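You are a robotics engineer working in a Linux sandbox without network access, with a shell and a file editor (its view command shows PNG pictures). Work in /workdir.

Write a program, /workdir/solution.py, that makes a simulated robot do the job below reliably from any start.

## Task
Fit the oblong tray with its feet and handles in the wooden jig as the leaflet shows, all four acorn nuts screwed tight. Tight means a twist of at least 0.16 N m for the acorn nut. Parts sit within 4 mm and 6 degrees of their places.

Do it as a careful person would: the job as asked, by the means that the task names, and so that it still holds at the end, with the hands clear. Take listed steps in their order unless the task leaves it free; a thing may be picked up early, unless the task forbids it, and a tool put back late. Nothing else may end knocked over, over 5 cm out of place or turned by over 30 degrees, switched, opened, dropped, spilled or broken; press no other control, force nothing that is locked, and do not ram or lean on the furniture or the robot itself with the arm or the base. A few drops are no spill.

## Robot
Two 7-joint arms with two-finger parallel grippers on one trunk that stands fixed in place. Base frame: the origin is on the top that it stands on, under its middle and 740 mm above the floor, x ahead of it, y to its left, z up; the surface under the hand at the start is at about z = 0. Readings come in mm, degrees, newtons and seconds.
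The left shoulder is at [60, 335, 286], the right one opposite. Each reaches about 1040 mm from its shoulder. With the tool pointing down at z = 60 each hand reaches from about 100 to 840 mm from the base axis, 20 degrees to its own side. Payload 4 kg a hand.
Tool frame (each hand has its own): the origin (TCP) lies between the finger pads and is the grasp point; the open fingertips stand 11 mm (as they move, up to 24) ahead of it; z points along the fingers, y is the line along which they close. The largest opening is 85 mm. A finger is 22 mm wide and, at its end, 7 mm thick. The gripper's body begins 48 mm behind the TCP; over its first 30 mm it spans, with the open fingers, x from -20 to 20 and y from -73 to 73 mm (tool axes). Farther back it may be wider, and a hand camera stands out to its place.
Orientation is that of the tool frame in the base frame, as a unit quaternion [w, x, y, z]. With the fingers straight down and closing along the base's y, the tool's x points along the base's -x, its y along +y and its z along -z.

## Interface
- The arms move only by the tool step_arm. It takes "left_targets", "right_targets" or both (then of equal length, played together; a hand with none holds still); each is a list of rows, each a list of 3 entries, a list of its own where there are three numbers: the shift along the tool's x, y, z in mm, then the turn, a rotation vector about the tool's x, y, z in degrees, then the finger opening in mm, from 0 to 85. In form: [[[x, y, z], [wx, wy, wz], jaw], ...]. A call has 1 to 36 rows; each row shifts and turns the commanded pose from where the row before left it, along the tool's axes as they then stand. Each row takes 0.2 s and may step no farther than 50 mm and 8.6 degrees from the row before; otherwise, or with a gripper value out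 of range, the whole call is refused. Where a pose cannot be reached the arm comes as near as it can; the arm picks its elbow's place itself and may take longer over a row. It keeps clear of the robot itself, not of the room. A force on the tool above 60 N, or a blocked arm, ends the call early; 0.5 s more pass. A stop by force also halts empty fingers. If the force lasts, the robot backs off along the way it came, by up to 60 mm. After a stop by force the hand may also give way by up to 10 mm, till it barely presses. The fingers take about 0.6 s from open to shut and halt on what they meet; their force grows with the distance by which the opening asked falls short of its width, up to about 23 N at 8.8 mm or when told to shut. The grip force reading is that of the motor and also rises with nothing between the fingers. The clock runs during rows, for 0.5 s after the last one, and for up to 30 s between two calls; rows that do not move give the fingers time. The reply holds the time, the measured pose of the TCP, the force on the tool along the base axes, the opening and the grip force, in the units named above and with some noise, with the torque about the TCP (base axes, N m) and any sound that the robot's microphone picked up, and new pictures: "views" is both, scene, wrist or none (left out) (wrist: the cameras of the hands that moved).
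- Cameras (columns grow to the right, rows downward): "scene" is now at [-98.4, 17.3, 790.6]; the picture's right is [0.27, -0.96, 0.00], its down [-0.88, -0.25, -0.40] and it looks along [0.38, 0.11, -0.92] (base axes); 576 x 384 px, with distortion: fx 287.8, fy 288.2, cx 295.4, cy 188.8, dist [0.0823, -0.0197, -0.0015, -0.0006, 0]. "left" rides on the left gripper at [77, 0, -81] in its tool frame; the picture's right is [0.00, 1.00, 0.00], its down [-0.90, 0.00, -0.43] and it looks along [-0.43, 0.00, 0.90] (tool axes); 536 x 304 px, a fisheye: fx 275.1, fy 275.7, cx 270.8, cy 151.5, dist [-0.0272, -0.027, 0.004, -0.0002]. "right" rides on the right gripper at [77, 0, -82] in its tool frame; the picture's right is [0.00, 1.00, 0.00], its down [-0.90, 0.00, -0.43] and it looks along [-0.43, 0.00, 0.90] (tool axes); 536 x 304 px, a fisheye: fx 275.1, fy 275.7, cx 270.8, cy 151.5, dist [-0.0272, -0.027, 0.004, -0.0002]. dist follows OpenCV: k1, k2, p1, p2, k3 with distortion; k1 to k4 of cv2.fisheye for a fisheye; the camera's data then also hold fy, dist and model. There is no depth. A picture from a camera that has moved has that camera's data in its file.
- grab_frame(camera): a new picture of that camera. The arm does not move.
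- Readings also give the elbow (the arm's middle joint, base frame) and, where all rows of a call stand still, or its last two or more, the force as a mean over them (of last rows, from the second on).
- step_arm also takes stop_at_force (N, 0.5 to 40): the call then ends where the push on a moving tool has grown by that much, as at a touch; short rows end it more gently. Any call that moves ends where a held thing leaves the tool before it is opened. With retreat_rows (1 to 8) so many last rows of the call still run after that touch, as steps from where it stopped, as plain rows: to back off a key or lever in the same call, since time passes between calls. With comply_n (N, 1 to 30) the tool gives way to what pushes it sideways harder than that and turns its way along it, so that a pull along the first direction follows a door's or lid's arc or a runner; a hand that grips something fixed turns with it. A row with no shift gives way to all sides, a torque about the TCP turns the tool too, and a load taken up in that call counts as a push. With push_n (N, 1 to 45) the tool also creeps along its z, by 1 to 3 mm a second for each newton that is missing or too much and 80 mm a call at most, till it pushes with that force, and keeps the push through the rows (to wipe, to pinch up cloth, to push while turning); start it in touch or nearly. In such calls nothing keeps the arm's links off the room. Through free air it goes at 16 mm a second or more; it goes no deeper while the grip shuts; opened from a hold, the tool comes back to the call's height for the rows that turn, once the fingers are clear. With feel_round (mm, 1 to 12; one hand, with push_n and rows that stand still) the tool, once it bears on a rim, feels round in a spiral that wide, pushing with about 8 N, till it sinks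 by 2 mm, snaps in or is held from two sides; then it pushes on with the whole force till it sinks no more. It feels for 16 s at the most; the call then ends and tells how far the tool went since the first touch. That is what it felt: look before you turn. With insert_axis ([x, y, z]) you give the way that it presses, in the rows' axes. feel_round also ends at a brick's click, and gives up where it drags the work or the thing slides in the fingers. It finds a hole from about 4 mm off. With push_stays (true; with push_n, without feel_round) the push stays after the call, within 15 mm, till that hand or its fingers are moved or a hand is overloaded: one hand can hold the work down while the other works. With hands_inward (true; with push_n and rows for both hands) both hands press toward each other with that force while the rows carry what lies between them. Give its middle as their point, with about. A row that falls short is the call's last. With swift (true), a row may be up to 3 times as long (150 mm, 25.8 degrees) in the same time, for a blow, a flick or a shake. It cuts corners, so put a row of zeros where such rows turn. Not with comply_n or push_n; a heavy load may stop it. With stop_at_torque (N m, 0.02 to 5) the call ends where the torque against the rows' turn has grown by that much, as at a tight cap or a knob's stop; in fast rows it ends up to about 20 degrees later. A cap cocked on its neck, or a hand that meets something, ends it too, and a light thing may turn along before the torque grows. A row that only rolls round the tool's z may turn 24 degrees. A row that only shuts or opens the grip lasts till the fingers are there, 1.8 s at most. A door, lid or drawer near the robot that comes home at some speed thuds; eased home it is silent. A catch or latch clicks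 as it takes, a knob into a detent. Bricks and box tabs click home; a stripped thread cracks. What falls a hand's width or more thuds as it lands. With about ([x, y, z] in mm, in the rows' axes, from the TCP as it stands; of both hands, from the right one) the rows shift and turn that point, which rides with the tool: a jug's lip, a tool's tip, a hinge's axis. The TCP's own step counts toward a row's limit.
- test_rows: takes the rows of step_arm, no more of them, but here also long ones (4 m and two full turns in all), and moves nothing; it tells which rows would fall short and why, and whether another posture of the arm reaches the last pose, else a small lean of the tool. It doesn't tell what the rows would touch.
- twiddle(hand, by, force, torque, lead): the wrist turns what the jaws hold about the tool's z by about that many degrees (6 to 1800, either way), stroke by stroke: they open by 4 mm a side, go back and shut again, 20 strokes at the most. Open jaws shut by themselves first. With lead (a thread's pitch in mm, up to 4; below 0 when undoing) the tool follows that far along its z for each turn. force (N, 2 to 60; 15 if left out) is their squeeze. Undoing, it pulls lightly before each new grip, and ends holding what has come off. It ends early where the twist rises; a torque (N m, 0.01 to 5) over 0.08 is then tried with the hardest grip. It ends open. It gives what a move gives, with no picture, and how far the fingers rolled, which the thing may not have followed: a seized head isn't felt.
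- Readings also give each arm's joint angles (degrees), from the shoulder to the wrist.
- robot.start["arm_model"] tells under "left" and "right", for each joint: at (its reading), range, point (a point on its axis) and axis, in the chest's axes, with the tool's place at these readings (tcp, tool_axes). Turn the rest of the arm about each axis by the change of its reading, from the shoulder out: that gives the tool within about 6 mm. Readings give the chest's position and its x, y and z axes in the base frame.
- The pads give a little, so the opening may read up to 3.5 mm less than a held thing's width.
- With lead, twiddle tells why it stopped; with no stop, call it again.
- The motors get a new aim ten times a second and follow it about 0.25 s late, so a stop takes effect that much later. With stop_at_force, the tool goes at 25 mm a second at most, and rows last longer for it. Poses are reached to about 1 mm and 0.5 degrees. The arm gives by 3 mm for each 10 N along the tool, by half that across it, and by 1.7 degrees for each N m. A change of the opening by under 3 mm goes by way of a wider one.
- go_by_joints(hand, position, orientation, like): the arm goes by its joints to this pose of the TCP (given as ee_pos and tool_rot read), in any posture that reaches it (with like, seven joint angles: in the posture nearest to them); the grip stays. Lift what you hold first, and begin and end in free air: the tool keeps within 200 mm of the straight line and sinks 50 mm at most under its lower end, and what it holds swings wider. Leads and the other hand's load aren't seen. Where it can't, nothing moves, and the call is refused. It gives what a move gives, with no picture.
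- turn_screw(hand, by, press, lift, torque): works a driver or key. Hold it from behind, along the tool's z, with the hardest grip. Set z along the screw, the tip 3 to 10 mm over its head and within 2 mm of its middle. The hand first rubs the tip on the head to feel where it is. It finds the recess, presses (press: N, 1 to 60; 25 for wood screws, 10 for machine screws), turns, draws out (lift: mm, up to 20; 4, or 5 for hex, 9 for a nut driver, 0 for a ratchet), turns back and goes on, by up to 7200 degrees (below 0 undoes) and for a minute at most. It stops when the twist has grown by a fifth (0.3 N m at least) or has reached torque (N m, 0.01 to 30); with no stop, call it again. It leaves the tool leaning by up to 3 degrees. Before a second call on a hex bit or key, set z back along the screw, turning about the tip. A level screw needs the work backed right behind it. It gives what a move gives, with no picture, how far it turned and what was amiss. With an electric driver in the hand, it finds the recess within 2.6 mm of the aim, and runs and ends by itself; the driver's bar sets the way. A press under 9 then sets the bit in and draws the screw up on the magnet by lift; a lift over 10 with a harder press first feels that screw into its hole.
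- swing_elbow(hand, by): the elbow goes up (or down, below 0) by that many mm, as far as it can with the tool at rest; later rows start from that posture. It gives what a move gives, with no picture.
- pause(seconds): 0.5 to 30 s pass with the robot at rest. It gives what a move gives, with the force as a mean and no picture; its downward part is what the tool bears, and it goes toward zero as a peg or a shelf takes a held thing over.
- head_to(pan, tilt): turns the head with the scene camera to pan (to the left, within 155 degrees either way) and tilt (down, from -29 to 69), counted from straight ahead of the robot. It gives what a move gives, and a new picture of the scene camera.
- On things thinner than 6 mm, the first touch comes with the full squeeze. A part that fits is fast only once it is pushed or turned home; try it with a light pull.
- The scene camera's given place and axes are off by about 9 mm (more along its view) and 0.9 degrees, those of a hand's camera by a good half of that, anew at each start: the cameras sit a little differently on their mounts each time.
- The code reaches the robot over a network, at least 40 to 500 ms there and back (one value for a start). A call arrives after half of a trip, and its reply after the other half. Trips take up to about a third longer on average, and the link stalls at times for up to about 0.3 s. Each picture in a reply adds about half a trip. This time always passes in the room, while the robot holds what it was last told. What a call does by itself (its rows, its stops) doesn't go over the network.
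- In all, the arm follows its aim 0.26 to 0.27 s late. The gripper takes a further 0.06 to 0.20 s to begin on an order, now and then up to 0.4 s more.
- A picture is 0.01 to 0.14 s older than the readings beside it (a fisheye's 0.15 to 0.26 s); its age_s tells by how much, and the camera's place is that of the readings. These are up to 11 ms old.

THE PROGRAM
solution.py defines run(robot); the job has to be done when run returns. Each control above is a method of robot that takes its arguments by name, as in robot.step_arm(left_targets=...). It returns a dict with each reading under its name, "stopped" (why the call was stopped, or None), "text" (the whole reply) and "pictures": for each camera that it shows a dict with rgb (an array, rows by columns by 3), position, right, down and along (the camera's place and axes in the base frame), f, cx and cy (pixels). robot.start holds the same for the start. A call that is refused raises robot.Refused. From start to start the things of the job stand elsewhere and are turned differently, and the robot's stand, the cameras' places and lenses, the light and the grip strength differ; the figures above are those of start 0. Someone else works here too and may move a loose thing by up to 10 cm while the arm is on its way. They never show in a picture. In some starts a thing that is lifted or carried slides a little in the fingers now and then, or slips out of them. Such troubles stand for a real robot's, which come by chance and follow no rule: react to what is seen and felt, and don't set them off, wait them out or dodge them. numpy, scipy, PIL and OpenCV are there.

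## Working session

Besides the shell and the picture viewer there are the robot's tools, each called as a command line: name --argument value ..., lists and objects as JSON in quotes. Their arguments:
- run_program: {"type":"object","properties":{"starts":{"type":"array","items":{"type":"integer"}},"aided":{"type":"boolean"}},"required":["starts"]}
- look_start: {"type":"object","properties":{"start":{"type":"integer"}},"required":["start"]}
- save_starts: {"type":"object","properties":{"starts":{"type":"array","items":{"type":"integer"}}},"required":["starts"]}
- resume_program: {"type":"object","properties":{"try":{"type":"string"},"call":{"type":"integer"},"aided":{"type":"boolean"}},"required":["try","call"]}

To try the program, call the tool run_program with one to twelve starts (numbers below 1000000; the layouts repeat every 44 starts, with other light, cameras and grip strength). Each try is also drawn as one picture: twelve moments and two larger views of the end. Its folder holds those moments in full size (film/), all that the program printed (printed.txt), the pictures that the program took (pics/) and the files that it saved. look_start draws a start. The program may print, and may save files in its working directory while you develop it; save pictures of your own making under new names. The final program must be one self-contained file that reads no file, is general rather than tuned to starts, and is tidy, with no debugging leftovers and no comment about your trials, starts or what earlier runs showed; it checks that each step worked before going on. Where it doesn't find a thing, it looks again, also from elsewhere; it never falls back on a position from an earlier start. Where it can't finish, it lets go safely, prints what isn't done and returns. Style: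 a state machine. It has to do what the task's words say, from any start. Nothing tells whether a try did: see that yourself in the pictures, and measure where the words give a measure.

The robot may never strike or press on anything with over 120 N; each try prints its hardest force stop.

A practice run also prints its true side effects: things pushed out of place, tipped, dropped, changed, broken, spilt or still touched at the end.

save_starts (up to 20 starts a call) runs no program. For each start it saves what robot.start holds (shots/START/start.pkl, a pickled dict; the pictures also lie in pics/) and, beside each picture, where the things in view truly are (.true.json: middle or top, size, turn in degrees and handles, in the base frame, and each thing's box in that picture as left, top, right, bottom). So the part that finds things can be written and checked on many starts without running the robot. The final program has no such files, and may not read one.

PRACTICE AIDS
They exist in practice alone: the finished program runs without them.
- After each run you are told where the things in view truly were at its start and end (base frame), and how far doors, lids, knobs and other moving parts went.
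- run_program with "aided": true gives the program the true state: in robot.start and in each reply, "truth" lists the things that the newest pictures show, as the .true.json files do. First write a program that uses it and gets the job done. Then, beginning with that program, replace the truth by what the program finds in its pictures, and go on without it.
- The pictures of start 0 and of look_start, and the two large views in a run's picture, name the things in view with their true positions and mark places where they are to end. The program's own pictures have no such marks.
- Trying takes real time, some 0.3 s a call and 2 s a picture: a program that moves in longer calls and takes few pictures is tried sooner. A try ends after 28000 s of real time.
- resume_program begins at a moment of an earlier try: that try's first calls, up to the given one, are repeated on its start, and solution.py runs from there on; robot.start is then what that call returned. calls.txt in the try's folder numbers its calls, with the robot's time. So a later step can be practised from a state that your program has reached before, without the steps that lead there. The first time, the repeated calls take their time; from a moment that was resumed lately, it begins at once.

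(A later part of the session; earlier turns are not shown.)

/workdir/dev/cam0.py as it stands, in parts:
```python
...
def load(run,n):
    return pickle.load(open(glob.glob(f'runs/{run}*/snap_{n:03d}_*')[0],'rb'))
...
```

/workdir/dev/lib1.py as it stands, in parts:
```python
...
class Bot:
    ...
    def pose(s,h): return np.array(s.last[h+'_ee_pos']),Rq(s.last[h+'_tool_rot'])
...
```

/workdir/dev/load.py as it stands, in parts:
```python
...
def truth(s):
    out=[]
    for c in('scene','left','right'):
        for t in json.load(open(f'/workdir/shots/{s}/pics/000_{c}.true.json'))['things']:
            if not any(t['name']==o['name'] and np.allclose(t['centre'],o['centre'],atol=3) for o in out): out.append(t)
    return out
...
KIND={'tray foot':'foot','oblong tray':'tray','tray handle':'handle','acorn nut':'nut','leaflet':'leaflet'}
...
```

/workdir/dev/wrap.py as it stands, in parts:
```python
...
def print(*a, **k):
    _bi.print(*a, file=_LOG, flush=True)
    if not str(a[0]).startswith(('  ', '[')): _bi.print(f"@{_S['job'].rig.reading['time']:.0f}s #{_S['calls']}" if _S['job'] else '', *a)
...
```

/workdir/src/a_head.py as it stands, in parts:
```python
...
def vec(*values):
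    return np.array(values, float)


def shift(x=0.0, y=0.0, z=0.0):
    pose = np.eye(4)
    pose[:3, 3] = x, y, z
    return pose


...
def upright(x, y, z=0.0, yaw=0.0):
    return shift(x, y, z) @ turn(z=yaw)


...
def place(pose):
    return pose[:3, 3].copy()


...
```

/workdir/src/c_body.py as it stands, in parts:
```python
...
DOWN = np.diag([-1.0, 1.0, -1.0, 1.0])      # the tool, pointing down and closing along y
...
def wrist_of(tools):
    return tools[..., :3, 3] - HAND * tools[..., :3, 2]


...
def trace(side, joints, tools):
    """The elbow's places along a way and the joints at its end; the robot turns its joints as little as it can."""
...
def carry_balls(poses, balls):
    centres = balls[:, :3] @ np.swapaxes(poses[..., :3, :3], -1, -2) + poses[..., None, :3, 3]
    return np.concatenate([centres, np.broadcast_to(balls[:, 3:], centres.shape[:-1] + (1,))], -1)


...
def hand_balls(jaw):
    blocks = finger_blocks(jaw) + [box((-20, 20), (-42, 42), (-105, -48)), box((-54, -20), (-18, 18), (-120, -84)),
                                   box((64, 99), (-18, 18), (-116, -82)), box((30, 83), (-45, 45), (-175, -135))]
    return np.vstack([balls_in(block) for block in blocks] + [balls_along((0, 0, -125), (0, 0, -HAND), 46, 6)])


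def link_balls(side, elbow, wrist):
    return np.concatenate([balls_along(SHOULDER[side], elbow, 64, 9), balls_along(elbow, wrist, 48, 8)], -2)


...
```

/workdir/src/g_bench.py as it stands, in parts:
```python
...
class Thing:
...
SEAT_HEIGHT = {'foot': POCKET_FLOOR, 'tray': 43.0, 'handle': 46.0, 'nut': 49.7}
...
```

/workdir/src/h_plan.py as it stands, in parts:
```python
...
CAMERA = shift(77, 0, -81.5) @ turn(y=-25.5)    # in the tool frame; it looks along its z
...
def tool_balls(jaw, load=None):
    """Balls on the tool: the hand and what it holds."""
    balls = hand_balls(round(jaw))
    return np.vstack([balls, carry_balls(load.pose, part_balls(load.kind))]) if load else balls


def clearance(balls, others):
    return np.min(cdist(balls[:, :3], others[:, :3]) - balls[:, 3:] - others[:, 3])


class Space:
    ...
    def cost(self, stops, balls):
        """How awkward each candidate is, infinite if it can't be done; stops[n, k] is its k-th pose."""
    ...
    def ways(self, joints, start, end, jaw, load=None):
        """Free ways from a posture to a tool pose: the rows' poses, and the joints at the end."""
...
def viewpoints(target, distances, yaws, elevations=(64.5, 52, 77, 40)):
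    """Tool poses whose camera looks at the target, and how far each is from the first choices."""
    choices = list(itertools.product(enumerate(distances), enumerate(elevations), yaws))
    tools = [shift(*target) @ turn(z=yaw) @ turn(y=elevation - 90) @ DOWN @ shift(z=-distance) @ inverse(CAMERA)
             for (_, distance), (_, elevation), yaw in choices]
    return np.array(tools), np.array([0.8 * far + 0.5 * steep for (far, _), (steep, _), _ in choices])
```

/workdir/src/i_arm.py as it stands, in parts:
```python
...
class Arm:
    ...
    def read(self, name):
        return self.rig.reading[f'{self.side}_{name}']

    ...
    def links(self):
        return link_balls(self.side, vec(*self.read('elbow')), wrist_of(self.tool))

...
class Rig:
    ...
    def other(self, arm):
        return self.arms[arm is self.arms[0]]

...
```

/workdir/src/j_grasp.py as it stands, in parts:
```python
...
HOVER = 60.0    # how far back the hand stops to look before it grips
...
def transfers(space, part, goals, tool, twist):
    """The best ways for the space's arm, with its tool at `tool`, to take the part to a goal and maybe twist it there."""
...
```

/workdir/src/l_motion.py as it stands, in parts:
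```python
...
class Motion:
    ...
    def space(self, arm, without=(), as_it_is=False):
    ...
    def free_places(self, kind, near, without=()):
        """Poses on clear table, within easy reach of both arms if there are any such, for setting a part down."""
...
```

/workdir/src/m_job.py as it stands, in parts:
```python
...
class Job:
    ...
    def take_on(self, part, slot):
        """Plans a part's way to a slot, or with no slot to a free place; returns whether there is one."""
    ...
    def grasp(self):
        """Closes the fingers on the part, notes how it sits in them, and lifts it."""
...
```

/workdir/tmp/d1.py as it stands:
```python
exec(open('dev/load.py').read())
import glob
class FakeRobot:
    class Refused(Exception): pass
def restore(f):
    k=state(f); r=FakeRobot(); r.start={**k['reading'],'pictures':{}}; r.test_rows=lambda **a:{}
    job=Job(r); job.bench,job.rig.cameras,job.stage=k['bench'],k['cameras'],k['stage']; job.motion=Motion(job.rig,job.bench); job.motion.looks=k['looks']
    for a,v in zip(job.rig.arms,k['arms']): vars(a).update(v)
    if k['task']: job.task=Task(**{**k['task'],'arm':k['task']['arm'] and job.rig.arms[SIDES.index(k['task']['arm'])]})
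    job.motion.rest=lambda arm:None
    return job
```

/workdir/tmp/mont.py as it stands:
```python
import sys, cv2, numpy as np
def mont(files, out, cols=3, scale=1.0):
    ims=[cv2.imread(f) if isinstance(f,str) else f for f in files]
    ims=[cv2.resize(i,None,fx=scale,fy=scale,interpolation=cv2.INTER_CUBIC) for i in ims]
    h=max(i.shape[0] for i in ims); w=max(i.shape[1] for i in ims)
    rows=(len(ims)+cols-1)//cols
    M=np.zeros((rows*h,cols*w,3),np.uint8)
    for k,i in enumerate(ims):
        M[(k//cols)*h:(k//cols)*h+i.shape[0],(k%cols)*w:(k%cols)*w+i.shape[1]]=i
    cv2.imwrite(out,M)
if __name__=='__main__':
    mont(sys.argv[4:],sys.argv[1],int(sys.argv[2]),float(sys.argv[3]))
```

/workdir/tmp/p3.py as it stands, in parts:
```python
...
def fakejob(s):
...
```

run_program --starts '[12,13,14,15,16,17,18,19]' --aided true

```text
start 12: the program ran to its end; ended at 495 s after 337 calls; force stops 0; side effects: none; picture: runs/029_start12/film.png
truly, at the start (base frame, mm): tray foot middle [174.0, -372.0, 24.0], turned 114.0 degrees; tray foot middle [429.0, 72.0, 24.0], turned 45.0 degrees; tray foot middle [321.0, -411.0, 24.0], turned -25.0 degrees; tray foot middle [182.0, -260.0, 24.0], turned 159.0 degrees; oblong tray middle [327.0, 312.0, 12.0], turned 93.0 degrees; tray handle middle [472.0, -68.0, 25.0], turned -130.0 degrees; tray handle middle [274.0, -302.0, 25.0], turned -57.0 degrees; acorn nut middle [50.0, -212.0, 15.0], turned 123.0 degrees; acorn nut middle [76.0, -105.0, 15.0], turned -78.0 degrees; acorn nut middle [331.0, -174.0, 15.0], turned 132.0 degrees; acorn nut middle [391.0, -324.0, 15.0], turned -30.0 degrees; leaflet middle [654.0, -51.0, 133.0], turned -91.0 degrees
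truly, at the end (base frame, mm): tray foot middle [174.0, -372.0, 24.0], turned 114.0 degrees; tray foot middle [399.0, 97.0, 42.0], turned 41.0 degrees; tray foot middle [321.0, -411.0, 24.0], turned -25.0 degrees; tray foot middle [221.0, -197.0, 24.0], turned 147.0 degrees; oblong tray middle [327.0, 312.0, 12.0], turned 93.0 degrees; tray handle middle [252.0, 184.0, 26.0], turned -145.0 degrees; tray handle middle [274.0, -302.0, 25.0], turned -57.0 degrees; acorn nut middle [41.0, -141.0, 15.0], turned 122.0 degrees; acorn nut middle [76.0, -105.0, 15.0], turned -78.0 degrees; acorn nut middle [274.0, -98.0, 27.0], turned 158.0 degrees; acorn nut middle [359.0, 224.0, 18.0], turned -30.0 degrees
@190s #127 DROP foot [21, 22, 23, 24] from [405.  94.  20.] {'name': 'tray foot', 'centre': [399.0, 97.0, 42.0], 'size': [23.0, 23.0, 47.0], 'yaw': 41.0, 'tilt': 0, 'foot_top_z': [18.0, 65.0]}
@253s #170 DROP foot [28, 29, 30, 31] from [ 241. -235.   20.] {'name': 'tray foot', 'centre': [221.0, -197.0, 24.0], 'size': [23.0, 23.0, 47.0], 'yaw': 147.0, 'tilt': 0, 'foot_top_z': [0.0, 47.0]}
@259s #181 mishap the left arm finds no way to [ 275. -301.  106.]
@278s #194 mishap the fingers have missed the nut
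@365s #250 DROP nut [37, 38, 39, 40] from [362. 225.  20.] {'name': 'acorn nut', 'centre': [359.0, 224.0, 18.0], 'size': [24.0, 24.0, 29.0], 'yaw': -30.0, 'tilt': 0, 'foot_top_z': [3.0, 32.0]}
@429s #292 DROP handle [44, 45, 46, 47] from [248. 163.  20.] {'name': 'tray handle', 'centre': [252.0, 184.0, 26.0], 'size': [20.0, 124.0, 50.0], 'yaw': -145.0, 'tilt': 70, 'foot_top_z': [-1.0, 53.0]}
@491s #335 DROP nut [51, 52, 53, 54] from [ 280. -107.   20.] {'name': 'acorn nut', 'centre': [274.0, -98.0, 27.0], 'size': [24.0, 24.0, 29.0], 'yaw': 158.0, 'tilt': 51, 'foot_top_z': [5.0, 48.0]}
@495s #337 not done: foot 1, foot 2, foot 3, foot 4, tray, handle 1, handle 2, nut 1, nut 2, nut 3, nut 4
@495s #337 END 495s calls 337 looks 55 cpu 37 mishaps 0

start 13: the program ran to its end; ended at 332 s after 268 calls; force stops 0; side effects: none; picture: runs/029_start13/film.png
truly, at the start (base frame, mm): tray foot middle [228.0, 24.0, 24.0], turned -148.0 degrees; tray foot middle [581.0, 158.0, 24.0], turned -84.0 degrees; tray foot middle [160.0, 57.0, 24.0], turned -153.0 degrees; tray foot middle [524.0, 164.0, 24.0], turned 133.0 degrees; oblong tray middle [864.0, 69.0, 12.0], turned -112.0 degrees; tray handle middle [370.0, -37.0, 25.0], turned 174.0 degrees; tray handle middle [498.0, 306.0, 25.0], turned 39.0 degrees; acorn nut middle [315.0, -48.0, 15.0], turned -78.0 degrees; acorn nut middle [250.0, -147.0, 15.0], turned -126.0 degrees; acorn nut middle [404.0, 66.0, 15.0], turned 11.0 degrees; acorn nut middle [201.0, 287.0, 15.0], turned -48.0 degrees; leaflet middle [708.0, -250.0, 133.0], turned 178.0 degrees
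truly, at the end (base frame, mm): tray foot middle [482.0, -95.0, 12.0], turned 126.0 degrees; tray foot middle [581.0, 158.0, 24.0], turned -84.0 degrees; tray foot middle [160.0, 57.0, 24.0], turned -153.0 degrees; tray foot middle [744.0, 138.0, 12.0], turned 117.0 degrees; oblong tray middle [864.0, 69.0, 12.0], turned -112.0 degrees; tray handle middle [413.0, -82.0, 8.0], turned -16.0 degrees; tray handle middle [498.0, 306.0, 25.0], turned 39.0 degrees; acorn nut middle [344.0, 78.0, 15.0], turned -81.0 degrees; acorn nut middle [250.0, -147.0, 15.0], turned -126.0 degrees; acorn nut middle [358.0, 38.0, 15.0], turned 11.0 degrees; acorn nut middle [201.0, 287.0, 15.0], turned -48.0 degrees
@161s #122 DROP foot [21, 22, 23, 24] from [705.  90.  20.] {'name': 'tray foot', 'centre': [744.0, 138.0, 12.0], 'size': [23.0, 23.0, 47.0], 'yaw': 117.0, 'tilt': 90, 'foot_top_z': [0.0, 23.0]}
@216s #167 DROP handle [28, 29, 30, 31] from [454. -69.  20.] {'name': 'tray handle', 'centre': [414.0, -82.0, 8.0], 'size': [20.0, 124.0, 50.0], 'yaw': -16.0, 'tilt': 95, 'foot_top_z': [-4.0, 20.0]}
@271s #220 DROP foot [36, 37, 38, 39] from [502. -64.  20.] {'name': 'tray foot', 'centre': [482.0, -95.0, 12.0], 'size': [23.0, 23.0, 47.0], 'yaw': 126.0, 'tilt': 90, 'foot_top_z': [0.0, 24.0]}
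@327s #266 DROP nut [44, 45, 46, 47] from [270.  24.  20.] {'name': 'acorn nut', 'centre': [344.0, 78.0, 15.0], 'size': [24.0, 24.0, 29.0], 'yaw': -81.0, 'tilt': 0, 'foot_top_z': [0.0, 29.0]}
@332s #268 not done: foot 1, foot 2, foot 3, foot 4, tray, handle 1, handle 2, nut 1, nut 2, nut 3, nut 4
@332s #268 END 332s calls 268 looks 48 cpu 31 mishaps 0

start 14: the program ran to its end; ended at 586 s after 310 calls; force stops 0; side effects: none; picture: runs/029_start14/film.png
truly, at the start (base frame, mm): tray foot middle [232.0, 94.0, 24.0], turned -33.0 degrees; tray foot middle [146.0, -237.0, 24.0], turned 17.0 degrees; tray foot middle [443.0, -3.0, 24.0], turned 109.0 degrees; tray foot middle [377.0, -207.0, 24.0], turned -28.0 degrees; oblong tray middle [397.0, 376.0, 12.0], turned -104.0 degrees; tray handle middle [557.0, -359.0, 25.0], turned 87.0 degrees; tray handle middle [287.0, -338.0, 25.0], turned 59.0 degrees; acorn nut middle [229.0, -435.0, 15.0], turned -25.0 degrees; acorn nut middle [177.0, -55.0, 15.0], turned 168.0 degrees; acorn nut middle [385.0, -502.0, 15.0], turned -61.0 degrees; acorn nut middle [416.0, -159.0, 15.0], turned 166.0 degrees; leaflet middle [613.0, -63.0, 133.0], turned -81.0 degrees
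truly, at the end (base frame, mm): tray foot middle [288.0, 251.0, 12.0], turned -123.0 degrees; tray foot middle [146.0, -237.0, 24.0], turned 17.0 degrees; tray foot middle [387.0, -98.0, 39.0], turned 113.0 degrees; tray foot middle [391.0, 31.0, 30.0], turned 15.0 degrees; oblong tray middle [397.0, 376.0, 12.0], turned -104.0 degrees; tray handle middle [557.0, -359.0, 25.0], turned 87.0 degrees; tray handle middle [274.0, -154.0, 16.0], turned -119.0 degrees; acorn nut middle [229.0, -435.0, 15.0], turned -25.0 degrees; acorn nut middle [177.0, -55.0, 15.0], turned 168.0 degrees; acorn nut middle [385.0, -502.0, 15.0], turned -61.0 degrees; acorn nut middle [356.0, -156.0, 12.0], turned 3.0 degrees
@248s #130 DROP foot [21, 22, 23, 24] from [228. 210.  20.] {'name': 'tray foot', 'centre': [288.0, 251.0, 12.0], 'size': [23.0, 23.0, 47.0], 'yaw': -123.0, 'tilt': 90, 'foot_top_z': [0.0, 23.0]}
@340s #175 DROP nut [28, 29, 30, 31] from [369. -91.  20.] {'name': 'acorn nut', 'centre': [356.0, -156.0, 12.0], 'size': [24.0, 24.0, 29.0], 'yaw': 3.0, 'tilt': 119, 'foot_top_z': [-10.0, 34.0]}
@416s #217 DROP foot [35, 36, 37, 38] from [387.  88.  20.] {'name': 'tray foot', 'centre': [391.0, 31.0, 30.0], 'size': [23.0, 23.0, 47.0], 'yaw': 15.0, 'tilt': 90, 'foot_top_z': [18.0, 41.0]}
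@501s #264 DROP foot [43, 44, 45, 46] from [ 371. -104.   20.] {'name': 'tray foot', 'centre': [387.0, -98.0, 39.0], 'size': [23.0, 23.0, 47.0], 'yaw': 113.0, 'tilt': 37, 'foot_top_z': [12.0, 66.0]}
@580s #308 DROP handle [50, 51, 52, 53] from [268. -98.  20.] {'name': 'tray handle', 'centre': [274.0, -154.0, 16.0], 'size': [20.0, 124.0, 50.0], 'yaw': -119.0, 'tilt': 120, 'foot_top_z': [-7.0, 39.0]}
@586s #310 not done: foot 1, foot 2, foot 3, foot 4, tray, handle 1, handle 2, nut 1, nut 2, nut 3, nut 4
@586s #310 END 586s calls 310 looks 54 cpu 29 mishaps 0

start 15: the program ran to its end; ended at 495 s after 311 calls; force stops 0; side effects: none; picture: runs/029_start15/film.png
truly, at the start (base frame, mm): tray foot middle [102.0, -129.0, 24.0], turned -150.0 degrees; tray foot middle [433.0, 161.0, 24.0], turned 109.0 degrees; tray foot middle [377.0, 128.0, 24.0], turned -172.0 degrees; oblong tray middle [787.0, 11.0, 12.0], turned 113.0 degrees; tray handle middle [411.0, -150.0, 25.0], turned -119.0 degrees; tray handle middle [24.0, -133.0, 25.0], turned 8.0 degrees; acorn nut middle [159.0, 236.0, 15.0], turned -103.0 degrees; acorn nut middle [325.0, 129.0, 15.0], turned -56.0 degrees; acorn nut middle [157.0, -164.0, 15.0], turned -79.0 degrees; acorn nut middle [210.0, -122.0, 15.0], turned -78.0 degrees; leaflet middle [475.0, -360.0, 133.0], turned 179.0 degrees
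truly, at the end (base frame, mm): tray foot middle [102.0, -129.0, 24.0], turned -150.0 degrees; tray foot middle [-74.0, -35.0, 24.0], turned -167.0 degrees; tray foot middle [347.0, -25.0, 42.0], turned 127.0 degrees; tray foot middle [581.0, 19.0, 30.0], turned 80.0 degrees; oblong tray middle [787.0, 11.0, 12.0], turned 113.0 degrees; tray handle middle [360.0, -82.0, 43.0], turned -127.0 degrees; tray handle middle [24.0, -133.0, 25.0], turned 8.0 degrees; acorn nut middle [159.0, 236.0, 15.0], turned -103.0 degrees; acorn nut middle [329.0, 113.0, 12.0], turned 135.0 degrees; acorn nut middle [599.0, 110.0, 12.0], turned -112.0 degrees; acorn nut middle [210.0, -122.0, 15.0], turned -78.0 degrees; leaflet middle [475.0, -360.0, 133.0], turned 179.0 degrees
@212s #126 DROP foot [21, 22, 23, 24] from [555.  24.  20.] {'name': 'tray foot', 'centre': [581.0, 19.0, 30.0], 'size': [23.0, 23.0, 47.0], 'yaw': 80.0, 'tilt': 90, 'foot_top_z': [18.0, 41.0]}
@278s #173 DROP foot [28, 29, 30, 31] from [350. -87.  20.] {'name': 'tray foot', 'centre': [347.0, -25.0, 42.0], 'size': [23.0, 23.0, 47.0], 'yaw': 127.0, 'tilt': 0, 'foot_top_z': [18.0, 65.0]}
@357s #219 DROP nut [36, 37, 38, 39] from [658. 100.  20.] {'name': 'acorn nut', 'centre': [599.0, 110.0, 12.0], 'size': [24.0, 24.0, 29.0], 'yaw': -112.0, 'tilt': 90, 'foot_top_z': [-5.0, 28.0]}
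@415s #260 DROP nut [43, 44, 45, 46] from [328.  59.  20.] {'name': 'acorn nut', 'centre': [329.0, 113.0, 12.0], 'size': [24.0, 24.0, 29.0], 'yaw': 135.0, 'tilt': 90, 'foot_top_z': [-2.0, 26.0]}
@488s #308 DROP handle [50, 51, 52, 53] from [340. -88.  20.] {'name': 'tray handle', 'centre': [360.0, -82.0, 43.0], 'size': [20.0, 124.0, 50.0], 'yaw': -127.0, 'tilt': 0, 'foot_top_z': [18.0, 69.0]}
@495s #311 not done: foot 1, foot 2, foot 3, foot 4, tray, handle 1, handle 2, nut 1, nut 2, nut 3, nut 4
@495s #311 END 495s calls 311 looks 54 cpu 32 mishaps 0

start 16: the program ran to its end; ended at 545 s after 300 calls; force stops 0; side effects: none; picture: runs/029_start16/film.png
truly, at the start (base frame, mm): tray foot middle [292.0, -65.0, 24.0], turned 122.0 degrees; tray foot middle [277.0, 208.0, 24.0], turned -50.0 degrees; tray foot middle [363.0, -147.0, 24.0], turned -78.0 degrees; tray foot middle [108.0, -200.0, 24.0], turned -167.0 degrees; oblong tray middle [346.0, 424.0, 12.0], turned 81.0 degrees; tray handle middle [499.0, -133.0, 25.0], turned -177.0 degrees; tray handle middle [349.0, -401.0, 25.0], turned -155.0 degrees; acorn nut middle [354.0, -275.0, 15.0], turned -79.0 degrees; acorn nut middle [112.0, -53.0, 15.0], turned -38.0 degrees; acorn nut middle [407.0, -177.0, 15.0], turned -16.0 degrees; acorn nut middle [600.0, -209.0, 15.0], turned -162.0 degrees; leaflet middle [613.0, 184.0, 133.0], turned -96.0 degrees
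truly, at the end (base frame, mm): tray foot middle [422.0, 273.0, 12.0], turned -64.0 degrees; tray foot middle [231.0, 58.0, 12.0], turned -98.0 degrees; tray foot middle [394.0, 37.0, 42.0], turned -78.0 degrees; tray foot middle [108.0, -200.0, 24.0], turned -167.0 degrees; oblong tray middle [346.0, 424.0, 12.0], turned 81.0 degrees; tray handle middle [428.0, 191.0, 43.0], turned -170.0 degrees; tray handle middle [349.0, -401.0, 25.0], turned -155.0 degrees; acorn nut middle [422.0, 421.0, 18.0], turned -100.0 degrees; acorn nut middle [112.0, -53.0, 15.0], turned -38.0 degrees; acorn nut middle [368.0, 457.0, 15.0], turned 157.0 degrees; acorn nut middle [600.0, -209.0, 15.0], turned -162.0 degrees
@222s #125 DROP foot [21, 22, 23, 24] from [422. 200.  20.] {'name': 'tray foot', 'centre': [422.0, 273.0, 12.0], 'size': [23.0, 23.0, 47.0], 'yaw': -64.0, 'tilt': 90, 'foot_top_z': [0.0, 23.0]}
@245s #139 mishap the foot has slipped out of the fingers
@287s #164 mishap the foot has slipped out of the fingers
@367s #207 DROP nut [33, 34, 35, 36] from [260. 471.  20.] {'name': 'acorn nut', 'centre': [368.0, 457.0, 15.0], 'size': [24.0, 24.0, 29.0], 'yaw': 157.0, 'tilt': 90, 'foot_top_z': [1.0, 29.0]}
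@462s #257 DROP handle [41, 42, 43, 44] from [432. 190.  20.] {'name': 'tray handle', 'centre': [428.0, 191.0, 43.0], 'size': [20.0, 124.0, 50.0], 'yaw': -170.0, 'tilt': 0, 'foot_top_z': [18.0, 69.0]}
@538s #297 DROP nut [48, 49, 50, 51] from [425. 422.  20.] {'name': 'acorn nut', 'centre': [422.0, 421.0, 18.0], 'size': [24.0, 24.0, 29.0], 'yaw': -100.0, 'tilt': 0, 'foot_top_z': [3.0, 32.0]}
@545s #300 not done: foot 1, foot 2, foot 3, foot 4, tray, handle 1, handle 2, nut 1, nut 2, nut 3, nut 4
@545s #300 END 545s calls 300 looks 52 cpu 33 mishaps 0

start 17: the program ran to its end; ended at 505 s after 328 calls; force stops 0; side effects: none; picture: runs/029_start17/film.png
truly, at the start (base frame, mm): tray foot middle [204.0, -415.0, 24.0], turned -14.0 degrees; tray foot middle [151.0, -312.0, 24.0], turned -65.0 degrees; tray foot middle [332.0, -493.0, 24.0], turned -96.0 degrees; tray foot middle [291.0, -298.0, 24.0], turned -76.0 degrees; oblong tray middle [288.0, 229.0, 12.0], turned -168.0 degrees; tray handle middle [312.0, -578.0, 25.0], turned 106.0 degrees; tray handle middle [380.0, -183.0, 25.0], turned -44.0 degrees; acorn nut middle [341.0, -297.0, 15.0], turned -90.0 degrees; acorn nut middle [196.0, -261.0, 15.0], turned 78.0 degrees; acorn nut middle [186.0, -535.0, 15.0], turned 76.0 degrees; acorn nut middle [319.0, -400.0, 15.0], turned 25.0 degrees; leaflet middle [584.0, -12.0, 133.0], turned -86.0 degrees
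truly, at the end (base frame, mm): tray foot middle [150.0, 80.0, 12.0], turned 110.0 degrees; tray foot middle [151.0, -312.0, 24.0], turned -65.0 degrees; tray foot middle [332.0, -493.0, 24.0], turned -96.0 degrees; tray foot middle [316.0, 53.0, 42.0], turned -78.0 degrees; oblong tray middle [288.0, 229.0, 12.0], turned -168.0 degrees; tray handle middle [312.0, -578.0, 25.0], turned 106.0 degrees; tray handle middle [565.0, -355.0, 25.0], turned -37.0 degrees; acorn nut middle [140.0, -63.0, 12.0], turned -128.0 degrees; acorn nut middle [196.0, -261.0, 15.0], turned 78.0 degrees; acorn nut middle [186.0, -535.0, 15.0], turned 76.0 degrees; acorn nut middle [421.0, -268.0, 12.0], turned 69.0 degrees
@189s #127 DROP foot [21, 22, 23, 24] from [316.  52.  20.] {'name': 'tray foot', 'centre': [316.0, 53.0, 42.0], 'size': [23.0, 23.0, 47.0], 'yaw': -78.0, 'tilt': 0, 'foot_top_z': [18.0, 65.0]}
@271s #173 DROP foot [28, 29, 30, 31] from [199.  77.  20.] {'name': 'tray foot', 'centre': [150.0, 80.0, 12.0], 'size': [23.0, 23.0, 47.0], 'yaw': 110.0, 'tilt': 90, 'foot_top_z': [0.0, 23.0]}
@271s #176 mishap the left arm finds no way to [ 175. -314.   92.]
@349s #222 DROP handle [35, 36, 37, 38] from [ 565. -355.   20.] {'name': 'tray handle', 'centre': [565.0, -355.0, 25.0], 'size': [20.0, 124.0, 50.0], 'yaw': -37.0, 'tilt': 0, 'foot_top_z': [0.0, 51.0]}
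@423s #281 DROP nut [43, 44, 45, 46] from [184. -41.  20.] {'name': 'acorn nut', 'centre': [140.0, -63.0, 12.0], 'size': [24.0, 24.0, 29.0], 'yaw': -128.0, 'tilt': 119, 'foot_top_z': [-7.0, 31.0]}
@499s #325 DROP nut [50, 51, 52, 53] from [ 438. -302.   20.] {'name': 'acorn nut', 'centre': [421.0, -268.0, 12.0], 'size': [24.0, 24.0, 29.0], 'yaw': 69.0, 'tilt': 90, 'foot_top_z': [-5.0, 28.0]}
@505s #328 not done: foot 1, foot 2, foot 3, foot 4, tray, handle 1, handle 2, nut 1, nut 2, nut 3, nut 4
@505s #328 END 505s calls 328 looks 54 cpu 25 mishaps 0

start 18: the program ran to its end; ended at 411 s after 267 calls; force stops 0; side effects: none; picture: runs/029_start18/film.png
truly, at the start (base frame, mm): tray foot middle [269.0, -284.0, 24.0], turned 149.0 degrees; tray foot middle [426.0, -104.0, 24.0], turned -160.0 degrees; tray foot middle [422.0, 29.0, 24.0], turned -175.0 degrees; tray foot middle [483.0, -267.0, 24.0], turned 0.0 degrees; oblong tray middle [359.0, 434.0, 12.0], turned -1.0 degrees; tray handle middle [415.0, -178.0, 25.0], turned 124.0 degrees; tray handle middle [211.0, -74.0, 25.0], turned -163.0 degrees; acorn nut middle [205.0, -229.0, 15.0], turned 28.0 degrees; acorn nut middle [343.0, -273.0, 15.0], turned -88.0 degrees; acorn nut middle [205.0, 146.0, 15.0], turned 18.0 degrees; acorn nut middle [47.0, -164.0, 15.0], turned -178.0 degrees; leaflet middle [632.0, 33.0, 133.0], turned -89.0 degrees
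truly, at the end (base frame, mm): tray foot middle [269.0, -284.0, 24.0], turned 149.0 degrees; tray foot middle [367.0, -74.0, 12.0], turned 87.0 degrees; tray foot middle [422.0, 29.0, 24.0], turned -175.0 degrees; tray foot middle [483.0, -267.0, 24.0], turned 0.0 degrees; oblong tray middle [359.0, 434.0, 12.0], turned -1.0 degrees; tray handle middle [380.0, 441.0, 28.0], turned 143.0 degrees; tray handle middle [167.0, 45.0, 8.0], turned 32.0 degrees; acorn nut middle [201.0, -144.0, 15.0], turned 4.0 degrees; acorn nut middle [343.0, -273.0, 15.0], turned -88.0 degrees; acorn nut middle [205.0, 258.0, 12.0], turned -155.0 degrees; acorn nut middle [47.0, -164.0, 15.0], turned -178.0 degrees
@200s #129 DROP foot [21, 22, 23, 24] from [435. -77.  20.] {'name': 'tray foot', 'centre': [367.0, -74.0, 12.0], 'size': [23.0, 23.0, 47.0], 'yaw': 87.0, 'tilt': 90, 'foot_top_z': [0.0, 23.0]}
@258s #171 DROP handle [28, 29, 30, 31] from [241.  78.  20.] {'name': 'tray handle', 'centre': [167.0, 45.0, 8.0], 'size': [20.0, 124.0, 50.0], 'yaw': 32.0, 'tilt': 95, 'foot_top_z': [-4.0, 20.0]}
@331s #219 DROP nut [36, 37, 38, 39] from [260. 173.  20.] {'name': 'acorn nut', 'centre': [205.0, 258.0, 12.0], 'size': [24.0, 24.0, 29.0], 'yaw': -155.0, 'tilt': 90, 'foot_top_z': [-2.0, 26.0]}
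@397s #260 DROP handle [43, 44, 45, 46] from [379. 441.  20.] {'name': 'tray handle', 'centre': [380.0, 441.0, 28.0], 'size': [20.0, 124.0, 50.0], 'yaw': 143.0, 'tilt': 0, 'foot_top_z': [3.0, 54.0]}
@411s #267 not done: foot 1, foot 2, foot 3, foot 4, tray, handle 1, handle 2, nut 1, nut 2, nut 3, nut 4
@411s #267 END 411s calls 267 looks 48 cpu 25 mishaps 0

start 19: the program ran to its end; ended at 615 s after 375 calls; force stops 0; side effects: none; picture: runs/029_start19/film.png
truly, at the start (base frame, mm): tray foot middle [495.0, -25.0, 24.0], turned -146.0 degrees; tray foot middle [497.0, -96.0, 24.0], turned 64.0 degrees; tray foot middle [460.0, -337.0, 24.0], turned 47.0 degrees; tray foot middle [412.0, -119.0, 24.0], turned 59.0 degrees; oblong tray middle [305.0, 351.0, 12.0], turned 9.0 degrees; tray handle middle [521.0, 70.0, 25.0], turned 172.0 degrees; tray handle middle [196.0, -289.0, 25.0], turned 6.0 degrees; acorn nut middle [395.0, -263.0, 15.0], turned 149.0 degrees; acorn nut middle [360.0, -150.0, 15.0], turned 171.0 degrees; acorn nut middle [236.0, 31.0, 15.0], turned 76.0 degrees; acorn nut middle [496.0, -161.0, 15.0], turned 18.0 degrees; leaflet middle [692.0, 109.0, 133.0], turned -91.0 degrees
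truly, at the end (base frame, mm): tray foot middle [271.0, 95.0, 12.0], turned -102.0 degrees; tray foot middle [326.0, 114.0, 30.0], turned -34.0 degrees; tray foot middle [463.0, -329.0, 24.0], turned 44.0 degrees; tray foot middle [330.0, 170.0, 29.0], turned 42.0 degrees; oblong tray middle [305.0, 351.0, 12.0], turned 9.0 degrees; tray handle middle [331.0, -330.0, 25.0], turned 178.0 degrees; tray handle middle [196.0, -289.0, 25.0], turned 6.0 degrees; acorn nut middle [434.0, 134.0, 30.0], turned 52.0 degrees; acorn nut middle [279.0, -167.0, 12.0], turned 95.0 degrees; acorn nut middle [236.0, 31.0, 15.0], turned 76.0 degrees; acorn nut middle [245.0, 306.0, 18.0], turned 35.0 degrees
@222s #129 DROP foot [21, 22, 23, 24] from [ 466. -329.   20.] {'name': 'tray foot', 'centre': [463.0, -329.0, 24.0], 'size': [23.0, 23.0, 47.0], 'yaw': 44.0, 'tilt': 0, 'foot_top_z': [0.0, 47.0]}
@296s #170 DROP nut [28, 29, 30, 31] from [450. 164.  20.] {'name': 'acorn nut', 'centre': [434.0, 134.0, 30.0], 'size': [24.0, 24.0, 29.0], 'yaw': 52.0, 'tilt': 90, 'foot_top_z': [16.0, 44.0]}
@325s #196 mishap the left arm was stopped: out of reach
@362s #217 mishap the right arm was stopped: out of reach
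@440s #263 DROP nut [39, 40, 41, 42] from [ 325. -163.   20.] {'name': 'acorn nut', 'centre': [279.0, -167.0, 12.0], 'size': [24.0, 24.0, 29.0], 'yaw': 95.0, 'tilt': 90, 'foot_top_z': [-2.0, 26.0]}
@506s #305 DROP foot [46, 47, 48, 49] from [293.  94.  20.] {'name': 'tray foot', 'centre': [271.0, 95.0, 12.0], 'size': [23.0, 23.0, 47.0], 'yaw': -102.0, 'tilt': 90, 'foot_top_z': [0.0, 24.0]}
@569s #346 DROP nut [53, 54, 55, 56] from [250. 314.  20.] {'name': 'acorn nut', 'centre': [245.0, 306.0, 18.0], 'size': [24.0, 24.0, 29.0], 'yaw': 35.0, 'tilt': 0, 'foot_top_z': [3.0, 32.0]}
@599s #363 mishap the right arm was stopped: out of reach
@606s #368 mishap go_by_joints was refused: it found no way there; nothing moved
@615s #375 not done: foot 1, foot 2, foot 3, foot 4, tray, handle 1, handle 2, nut 1, nut 2, nut 3, nut 4
@615s #375 END 615s calls 375 looks 59 cpu 41 mishaps 0
```

```bash
cd /workdir; grep -n "mishap the\|mishap go" -B9 -A3 runs/029_start12/log.txt | cut -c1-260 | grep -v "swing {" | head -60; echo; grep -n "mishap the\|mishap go" -B7 -A1 runs/029_start19/log.txt | cut -c1-330 | head -60
```

```text
47-[259s #173 cpu23] approach
48-      #174 test_rows {'left hand would fall short': 'row 23 (row 23: the arm would meet the other arm; short by 9.0 mm and 0.0 degrees; another posture of the arm reaches the last pose)'}
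49-      #175 test_rows {'left hand would fall short': 'row 23 (row 23: the arm would meet the other arm; short by 9.0 mm and 0.0 degrees; another posture of the arm reaches the last pose)'}
50-      #176 test_rows {'left hand would fall short': 'row 23 (row 23: the arm would meet the other arm; short by 14.0 mm and 0.0 degrees; another posture of the arm reaches the last pose)'}
51-      #177 test_rows {'left hand would fall short': 'row 23 (row 23: the arm would meet the other arm; short by 29.0 mm and 0.0 degrees; another posture of the arm reaches the last pose)'}
52-      #178 test_rows {'left hand would fall short': 'row 23 (row 23: the arm would meet the other arm; short by 9.0 mm and 0.0 degrees; another posture of the arm reaches the last pose)'}
53-      #179 test_rows {'left hand would fall short': 'row 23 (row 23: the arm would meet the other arm; short by 9.0 mm and 0.0 degrees; another posture of the arm reaches the last pose)'}
54-      #180 test_rows {'left hand would fall short': 'row 23 (row 23: the arm would meet the other arm; short by 14.0 mm and 0.0 degrees; another posture of the arm reaches the last pose)'}
55-      #181 test_rows {'left hand would fall short': 'row 23 (row 23: the arm would meet the other arm; short by 29.0 mm and 0.0 degrees; another posture of the arm reaches the last pose)'}
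56:mishap the left arm finds no way to [ 275. -301.  106.]
57-      plan nut (53.1 -211.1 0.0 y-1.6 t0.0) q0.67 -> None: left cost 0.3 skew 0.2 goal (400.0 -232.0 0.0 y45.0 t0.0)
58-[265s #186 cpu25] approach
59-      spot L32 nut q1.24 (50 -213 0) err[-0.1 -1.0 -0.5 y0.0 T0 z0] | nut q1.29 (76 -106 0) err[-0.1 -1.0 -0.5 y-0.0 T0 z0]
60-[271s #190 cpu25] grasp
61:mishap the fingers have missed the nut
63-      plan nut (75.9 -106.0 0.0 y-0.3 t0.0) q1.29 -> None: left cost 0.3 skew 0.0 goal (464.0 -200.0 0.0 y0.0 t0.0)
64-[284s #200 cpu27] approach

56-      #186 test_rows {'left hand would fall short': 'row 16 (row 16: joint 4 at its end (1 is at the shoulder); short by 44.0 mm and 0.0 degrees; no clear posture reaches the last pose from here; it does with the tool turned by [1.0, 15.0, 2.0] degrees about the base axes)'}
57-      #187 test_rows {'left hand would fall short': 'row 14 (row 14: joint 4 at its end (1 is at the shoulder); short by 41.0 mm and 0.0 degrees; no clear posture reaches the last pose from here; it does with the tool turned by [1.0, 15.0, 2.0] degrees about the base axes)'}
58-      #188 test_rows {'left hand would fall short': 'row 11 (row 11: joint 4 at its end (1 is at the shoulder); short by 49.0 mm and 0.0 degrees; no clear posture reaches the last pose from here; it does with the tool turned by [1.0, 15.0, 2.0] degrees about the base axes)'}
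59-      #189 test_rows {'left hand would fall short': 'row 13 (row 13: joint 4 at its end (1 is at the shoulder); short by 49.0 mm and 0.0 degrees; no clear posture reaches the last pose from here; it does with the tool turned by [1.0, 15.0, 2.0] degrees about the base axes)'}
60-      #190 test_rows {'left hand would fall short': 'row 16 (row 16: joint 4 at its end (1 is at the shoulder); short by 44.0 mm and 0.0 degrees; no clear posture reaches the last pose from here; it does with the tool turned by [1.0, 15.0, 2.0] degrees about the base axes)'}
61-      #191 test_rows {'left hand would fall short': 'row 14 (row 14: joint 4 at its end (1 is at the shoulder); short by 41.0 mm and 0.0 degrees; no clear posture reaches the last pose from here; it does with the tool turned by [1.0, 15.0, 2.0] degrees about the base axes)'}
62-      #196 step_arm {'left hand out of reach, approached as far as the arm can': 'row 3 (row 3: the arm would meet the other arm; short by 9.0 mm and 0.0 degrees)'}
63:mishap the left arm was stopped: out of reach
64-      #197 step_arm {'left hand out of reach, approached as far as the arm can': 'row 1 (row 1: the arm would meet the other arm; short by 16.0 mm and 0.0 degrees)'}
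65-      plan foot (495.8 -96.0 0.0 y64.0 t0.0) q0.82 -> None: right cost 0.1 skew 0.0 goal (592.0 -200.0 0.0 y45.0 t0.0)
66-[335s #201 cpu25] approach
67-      spot L34 foot q1.02 (412 -119 0) err[0.3 0.1 -0.5 y0.1 T0 z0] | foot q1.13 (494 -25 0) err[-0.7 -0.3 -0.5 y2.7 T0 z0] | foot q1.14 (496 -96 0) err[-1.0 0.2 -0.5 y4.4 T0 z0] | nut q0.46 (360 -149 0) err[0.4 0.7 -0.5 y0.0 T0 z0] | nut q1.20 (496 -161 0) err[-0.3 0.4 -0.5 y0.0 T0 z0]
68-[340s #205 cpu26] grasp
69-      fit grasp L35 foot (495.7 -94.6 0.0 y65.8 t0.0) m0.94 s0.47 d[-0.3  1.2  0.   0.   0.  -2.7] err[-0.3 0.4 -0.5 y1.8 T0 z0]
70-      #217 step_arm {'right hand out of reach, approached as far as the arm can': 'row 2 (row 2: the arm would meet the other arm; short by 10.0 mm and 0.0 degrees)'}
71:mishap the right arm was stopped: out of reach
72-      #220 swing_elbow {'right hand out of reach, approached as far as the arm can': 'row 1'}
--
98-DROP nut [53, 54, 55, 56] from [250. 314.  20.] {'name': 'acorn nut', 'centre': [245.0, 306.0, 18.0], 'size': [24.0, 24.0, 29.0], 'yaw': 35.0, 'tilt': 0, 'foot_top_z': [3.0, 32.0]}
99-      plan foot (411.7 -118.9 0.0 y58.6 t0.0) q1.13 -> None: right cost 0.3 skew 0.2 goal (528.0 -168.0 0.0 y45.0 t0.0)
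100-[569s #347 cpu38] approach
101-      spot L57 foot q1.26 (412 -119 0) err[-0.2 0.3 -0.5 y-0.4 T0 z0] | nut-lying q0.83 (266 -166 12) err[1.6 1.9 -0.1 y-0.0 T90 z-2]
102-[577s #351 cpu38] grasp
103-      fit grasp L58 foot (411.9 -119.0 0.0 y60.0 t0.0) m0.88 s0.51 d[ 0.1 -0.4  0.   0.   0.   1.3] err[-0.1 -0.0 -0.5 y2.0 T1 z0]
104-      #363 step_arm {'right hand out of reach, approached as far as the arm can': 'row 1 (row 1: the arm would meet the other arm; short by 21.0 mm and 0.0 degrees)'}
105:mishap the right arm was stopped: out of reach
106-      #366 swing_elbow {'right hand out of reach, approached as far as the arm can': 'row 1'}
107-      swing {'hand': 'right', 'by': 107.42283431653482} now off 197.0
108:mishap go_by_joints was refused: it found no way there; nothing moved
109-      #369 step_arm {'left hand out of reach, approached as far as the arm can': 'row 3 (row 3: joint 6 at its end (1 is at the shoulder); short by 7.0 mm and 0.0 degrees)'}
```

```bash
cd /workdir; cat > tmp/c1.py <<'E'
exec(open('dev/load.py').read())
for s in range(30):
    T=[t for t in truth(s) if KIND.get(t['name']) in SEAT_HEIGHT]
    from collections import Counter
    c=Counter(KIND[t['name']] for t in T)
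    near=[(KIND[t['name']],t['centre'][:2]) for t in T if t['centre'][0]<130]
    print(s,len(T),{k:n-c[k] for k,n in dict(foot=4,tray=1,handle=2,nut=4).items() if c[k]<n},near)
E
python3 tmp/c1.py
```

```text
0 11 {} [('handle', [105.0, -205.0])]
1 11 {} [('foot', [122.0, 41.0])]
2 11 {} []
3 11 {} [('foot', [84.0, -137.0]), ('nut', [129.0, -44.0])]
4 11 {} [('foot', [113.0, 6.0]), ('foot', [67.0, 85.0])]
5 11 {} []
6 11 {} [('foot', [86.0, -90.0])]
7 11 {} []
8 11 {} []
9 11 {} []
10 11 {} []
11 11 {} [('nut', [129.0, -70.0])]
12 11 {} [('nut', [50.0, -212.0]), ('nut', [76.0, -105.0])]
13 11 {} []
14 11 {} []
15 10 {'foot': 1} [('foot', [102.0, -129.0]), ('handle', [24.0, -133.0])]
16 11 {} [('foot', [108.0, -200.0]), ('nut', [112.0, -53.0])]
17 11 {} []
18 11 {} [('nut', [47.0, -164.0])]
19 11 {} []
20 11 {} [('foot', [118.0, -226.0])]
21 11 {} [('nut', [111.0, 116.0])]
22 11 {} [('nut', [92.0, -84.0])]
23 11 {} []
24 11 {} []
25 11 {} []
26 11 {} []
27 11 {} [('foot', [69.0, 32.0]), ('handle', [91.0, -173.0])]
28 11 {} []
29 11 {} [('foot', [126.0, 70.0])]
```

View /workdir/runs/029_start15/film.png

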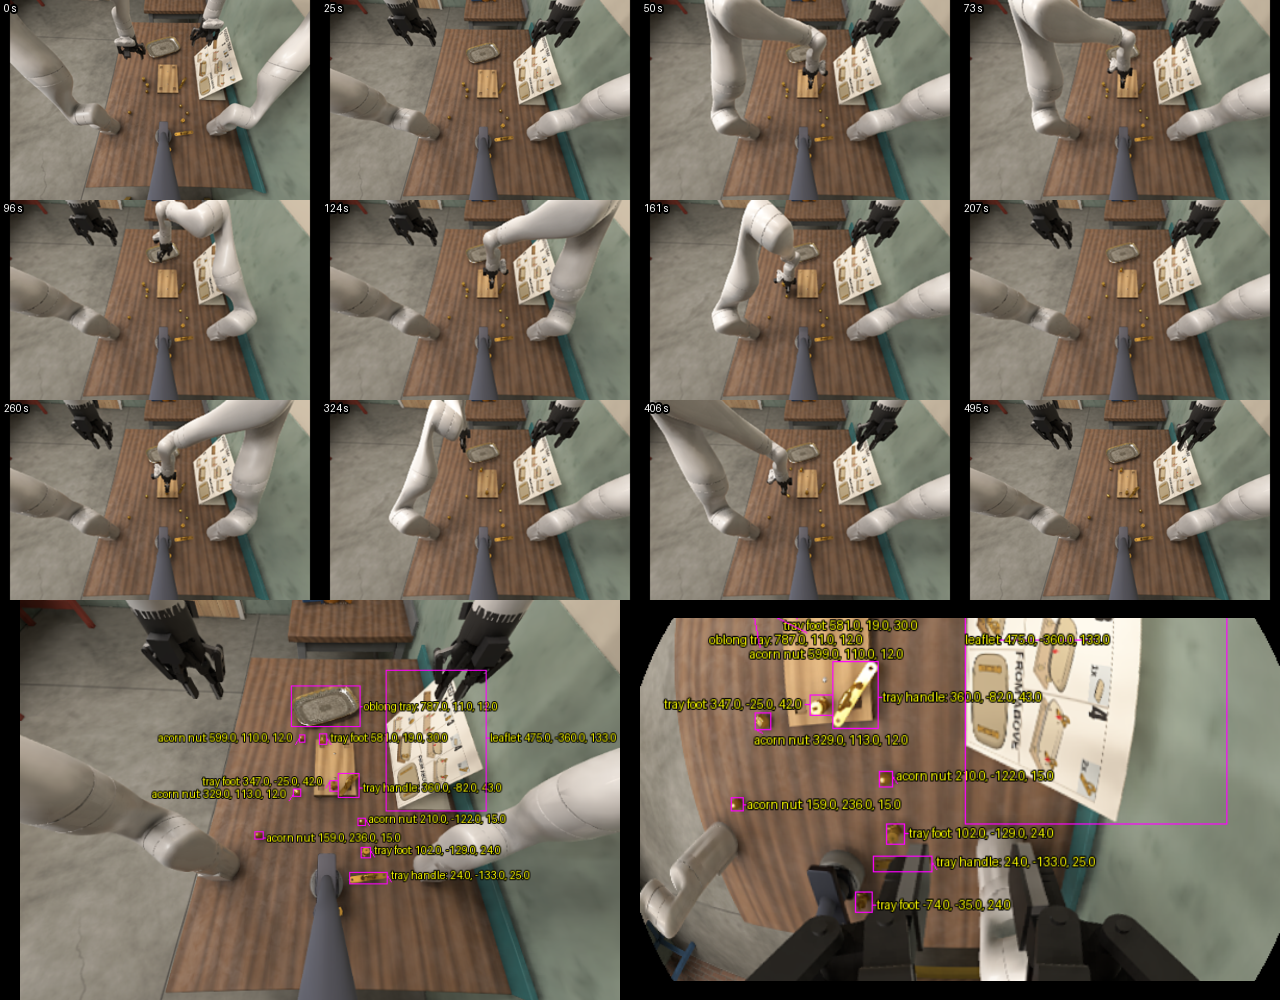

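```bash
cd /workdir; cat > tmp/p4.py <<'E'
import sys; sys.argv=sys.argv[:1]
exec(open('tmp/p3.py').read())
job=fakejob(15); b=job.bench; part=Thing('foot',upright(-74,-35,0,-167),1); b.loose.append(part)
print(ps(b.wall))
for goal in (b.slots[0],None):
    ok=job.take_on(part,goal); print(ok)
    if ok: t=job.task.transfer; print(t.side,t.cost,t.skew,ps(part.pose@t.grasp@DOWN))
for arm in job.rig.arms:
    T=transfers(job.motion.space(arm,[part]),part,job.motion.free_places('foot',place(part.pose),[part]),arm.aim,False); print(arm.side,len(T),[round(t.cost,1) for t in T[:10]])
    tools,costs=viewpoints(vec(-74,-35,24),(200,250,300),range(0,360,30)); balls=tool_balls(40)
    costs=costs+job.motion.space(arm).cost(tools[:,None],balls+(0,0,0,8))
    for i in np.argsort(costs)[:12]:
        if np.isfinite(costs[i]): print('  view',round(costs[i],1),(tools[i]@CAMERA)[:3,3].round(), bool(next(job.motion.space(arm).ways(arm.joints,arm.aim,tools[i],40),None)))
# arm-arm margin
for f in ('runs/029_start12/state_0173_approach.pkl',):
    job=restore(f); t=job.task; arm=t.arm; o=job.rig.other(arm); hover=t.part.pose@t.transfer.grasp@shift(z=-HOVER)
    for way,j in itertools.islice(job.motion.space(arm,as_it_is=True).ways(arm.joints,arm.aim,hover,36),4):
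        el,_=trace(arm.side,arm.joints,np.array(way))
        for w,e in list(zip(way,el))[-4:]:
            L=link_balls(arm.side,e,wrist_of(w)); H=carry_balls(w,hand_balls(36)); OL=o.links(); OH=carry_balls(o.tool,hand_balls(round(o.width)))
            print([round(clearance(a,b)) for a in (L[:9],L[9:],H) for b in (OL[:9],OL[9:],OH)], o.resting)
        print()
E
python3 tmp/p4.py
```

```text
[ 493.88 -476.97    0.  ] yaw 179.71 tilt 0.00
False
False
left 10 [np.float64(3.1), np.float64(3.2), np.float64(4.6), np.float64(4.7), np.float64(5.0), np.float64(5.0), np.float64(5.0), np.float64(5.0), np.float64(6.2), np.float64(6.4)]
  view 1.3 [-207.   42.  221.] False
  view 1.3 [   3. -168.  221.] True
  view 1.5 [   3. -168.  153.] True
  view 1.5 [-227.  -35.  153.] False
  view 2.1 [-234.   57.  260.] False
  view 2.1 [-166.  125.  260.] False
  view 2.1 [  86. -127.  260.] True
  view 2.1 [  18. -195.  260.] True
  view 2.1 [-259.  -35.  260.] False
  view 2.1 [111. -35. 260.] True
  view 2.2 [  59. -112.  221.] True
  view 2.3 [-266.  -35.  185.] False
right 21 [np.float64(1.6), np.float64(2.0), np.float64(2.2), np.float64(2.8), np.float64(3.1), np.float64(3.2), np.float64(3.4), np.float64(3.4), np.float64(3.5), np.float64(3.6)]
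  view 0.9 [-181.  -97.  182.] False
  view 1.0 [-136. -142.  182.] False
  view 1.3 [-228.  -35.  221.] False
  view 1.3 [-207. -112.  221.] False
  view 1.3 [-151. -168.  221.] False
  view 1.5 [-227.  -35.  153.] False
  view 1.5 [-207. -112.  153.] False
  view 1.5 [ -74. -189.  221.] True
  view 1.7 [-151. -168.  153.] False
  view 2.1 [-259.  -35.  260.] False
  view 2.1 [  86. -127.  260.] True
  view 2.1 [111. -35. 260.] True
[220, 263, 297, 123, 227, 58, 118, 244, 60] True
[199, 254, 272, 107, 217, 33, 107, 235, 35] True
[180, 251, 244, 95, 212, 23, 103, 231, 25] True
[165, 256, 215, 90, 214, 9, 108, 232, 11] True

[240, 262, 273, 119, 222, 50, 115, 242, 52] True
[219, 253, 248, 110, 213, 30, 106, 234, 32] True
[202, 248, 223, 104, 209, 20, 104, 231, 22] True
[186, 252, 198, 99, 211, 9, 108, 232, 11] True

[208, 256, 278, 109, 197, 31, 103, 206, 33] True
[188, 250, 248, 98, 191, 21, 100, 202, 23] True
[172, 253, 215, 91, 191, 6, 107, 203, 8] True
[164, 257, 212, 90, 215, 9, 108, 232, 11] True

[231, 256, 256, 112, 192, 29, 102, 205, 31] True
[211, 249, 228, 105, 187, 19, 101, 201, 21] True
[193, 250, 200, 102, 187, 6, 107, 203, 8] True
[186, 253, 194, 100, 211, 9, 108, 232, 11] True
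```

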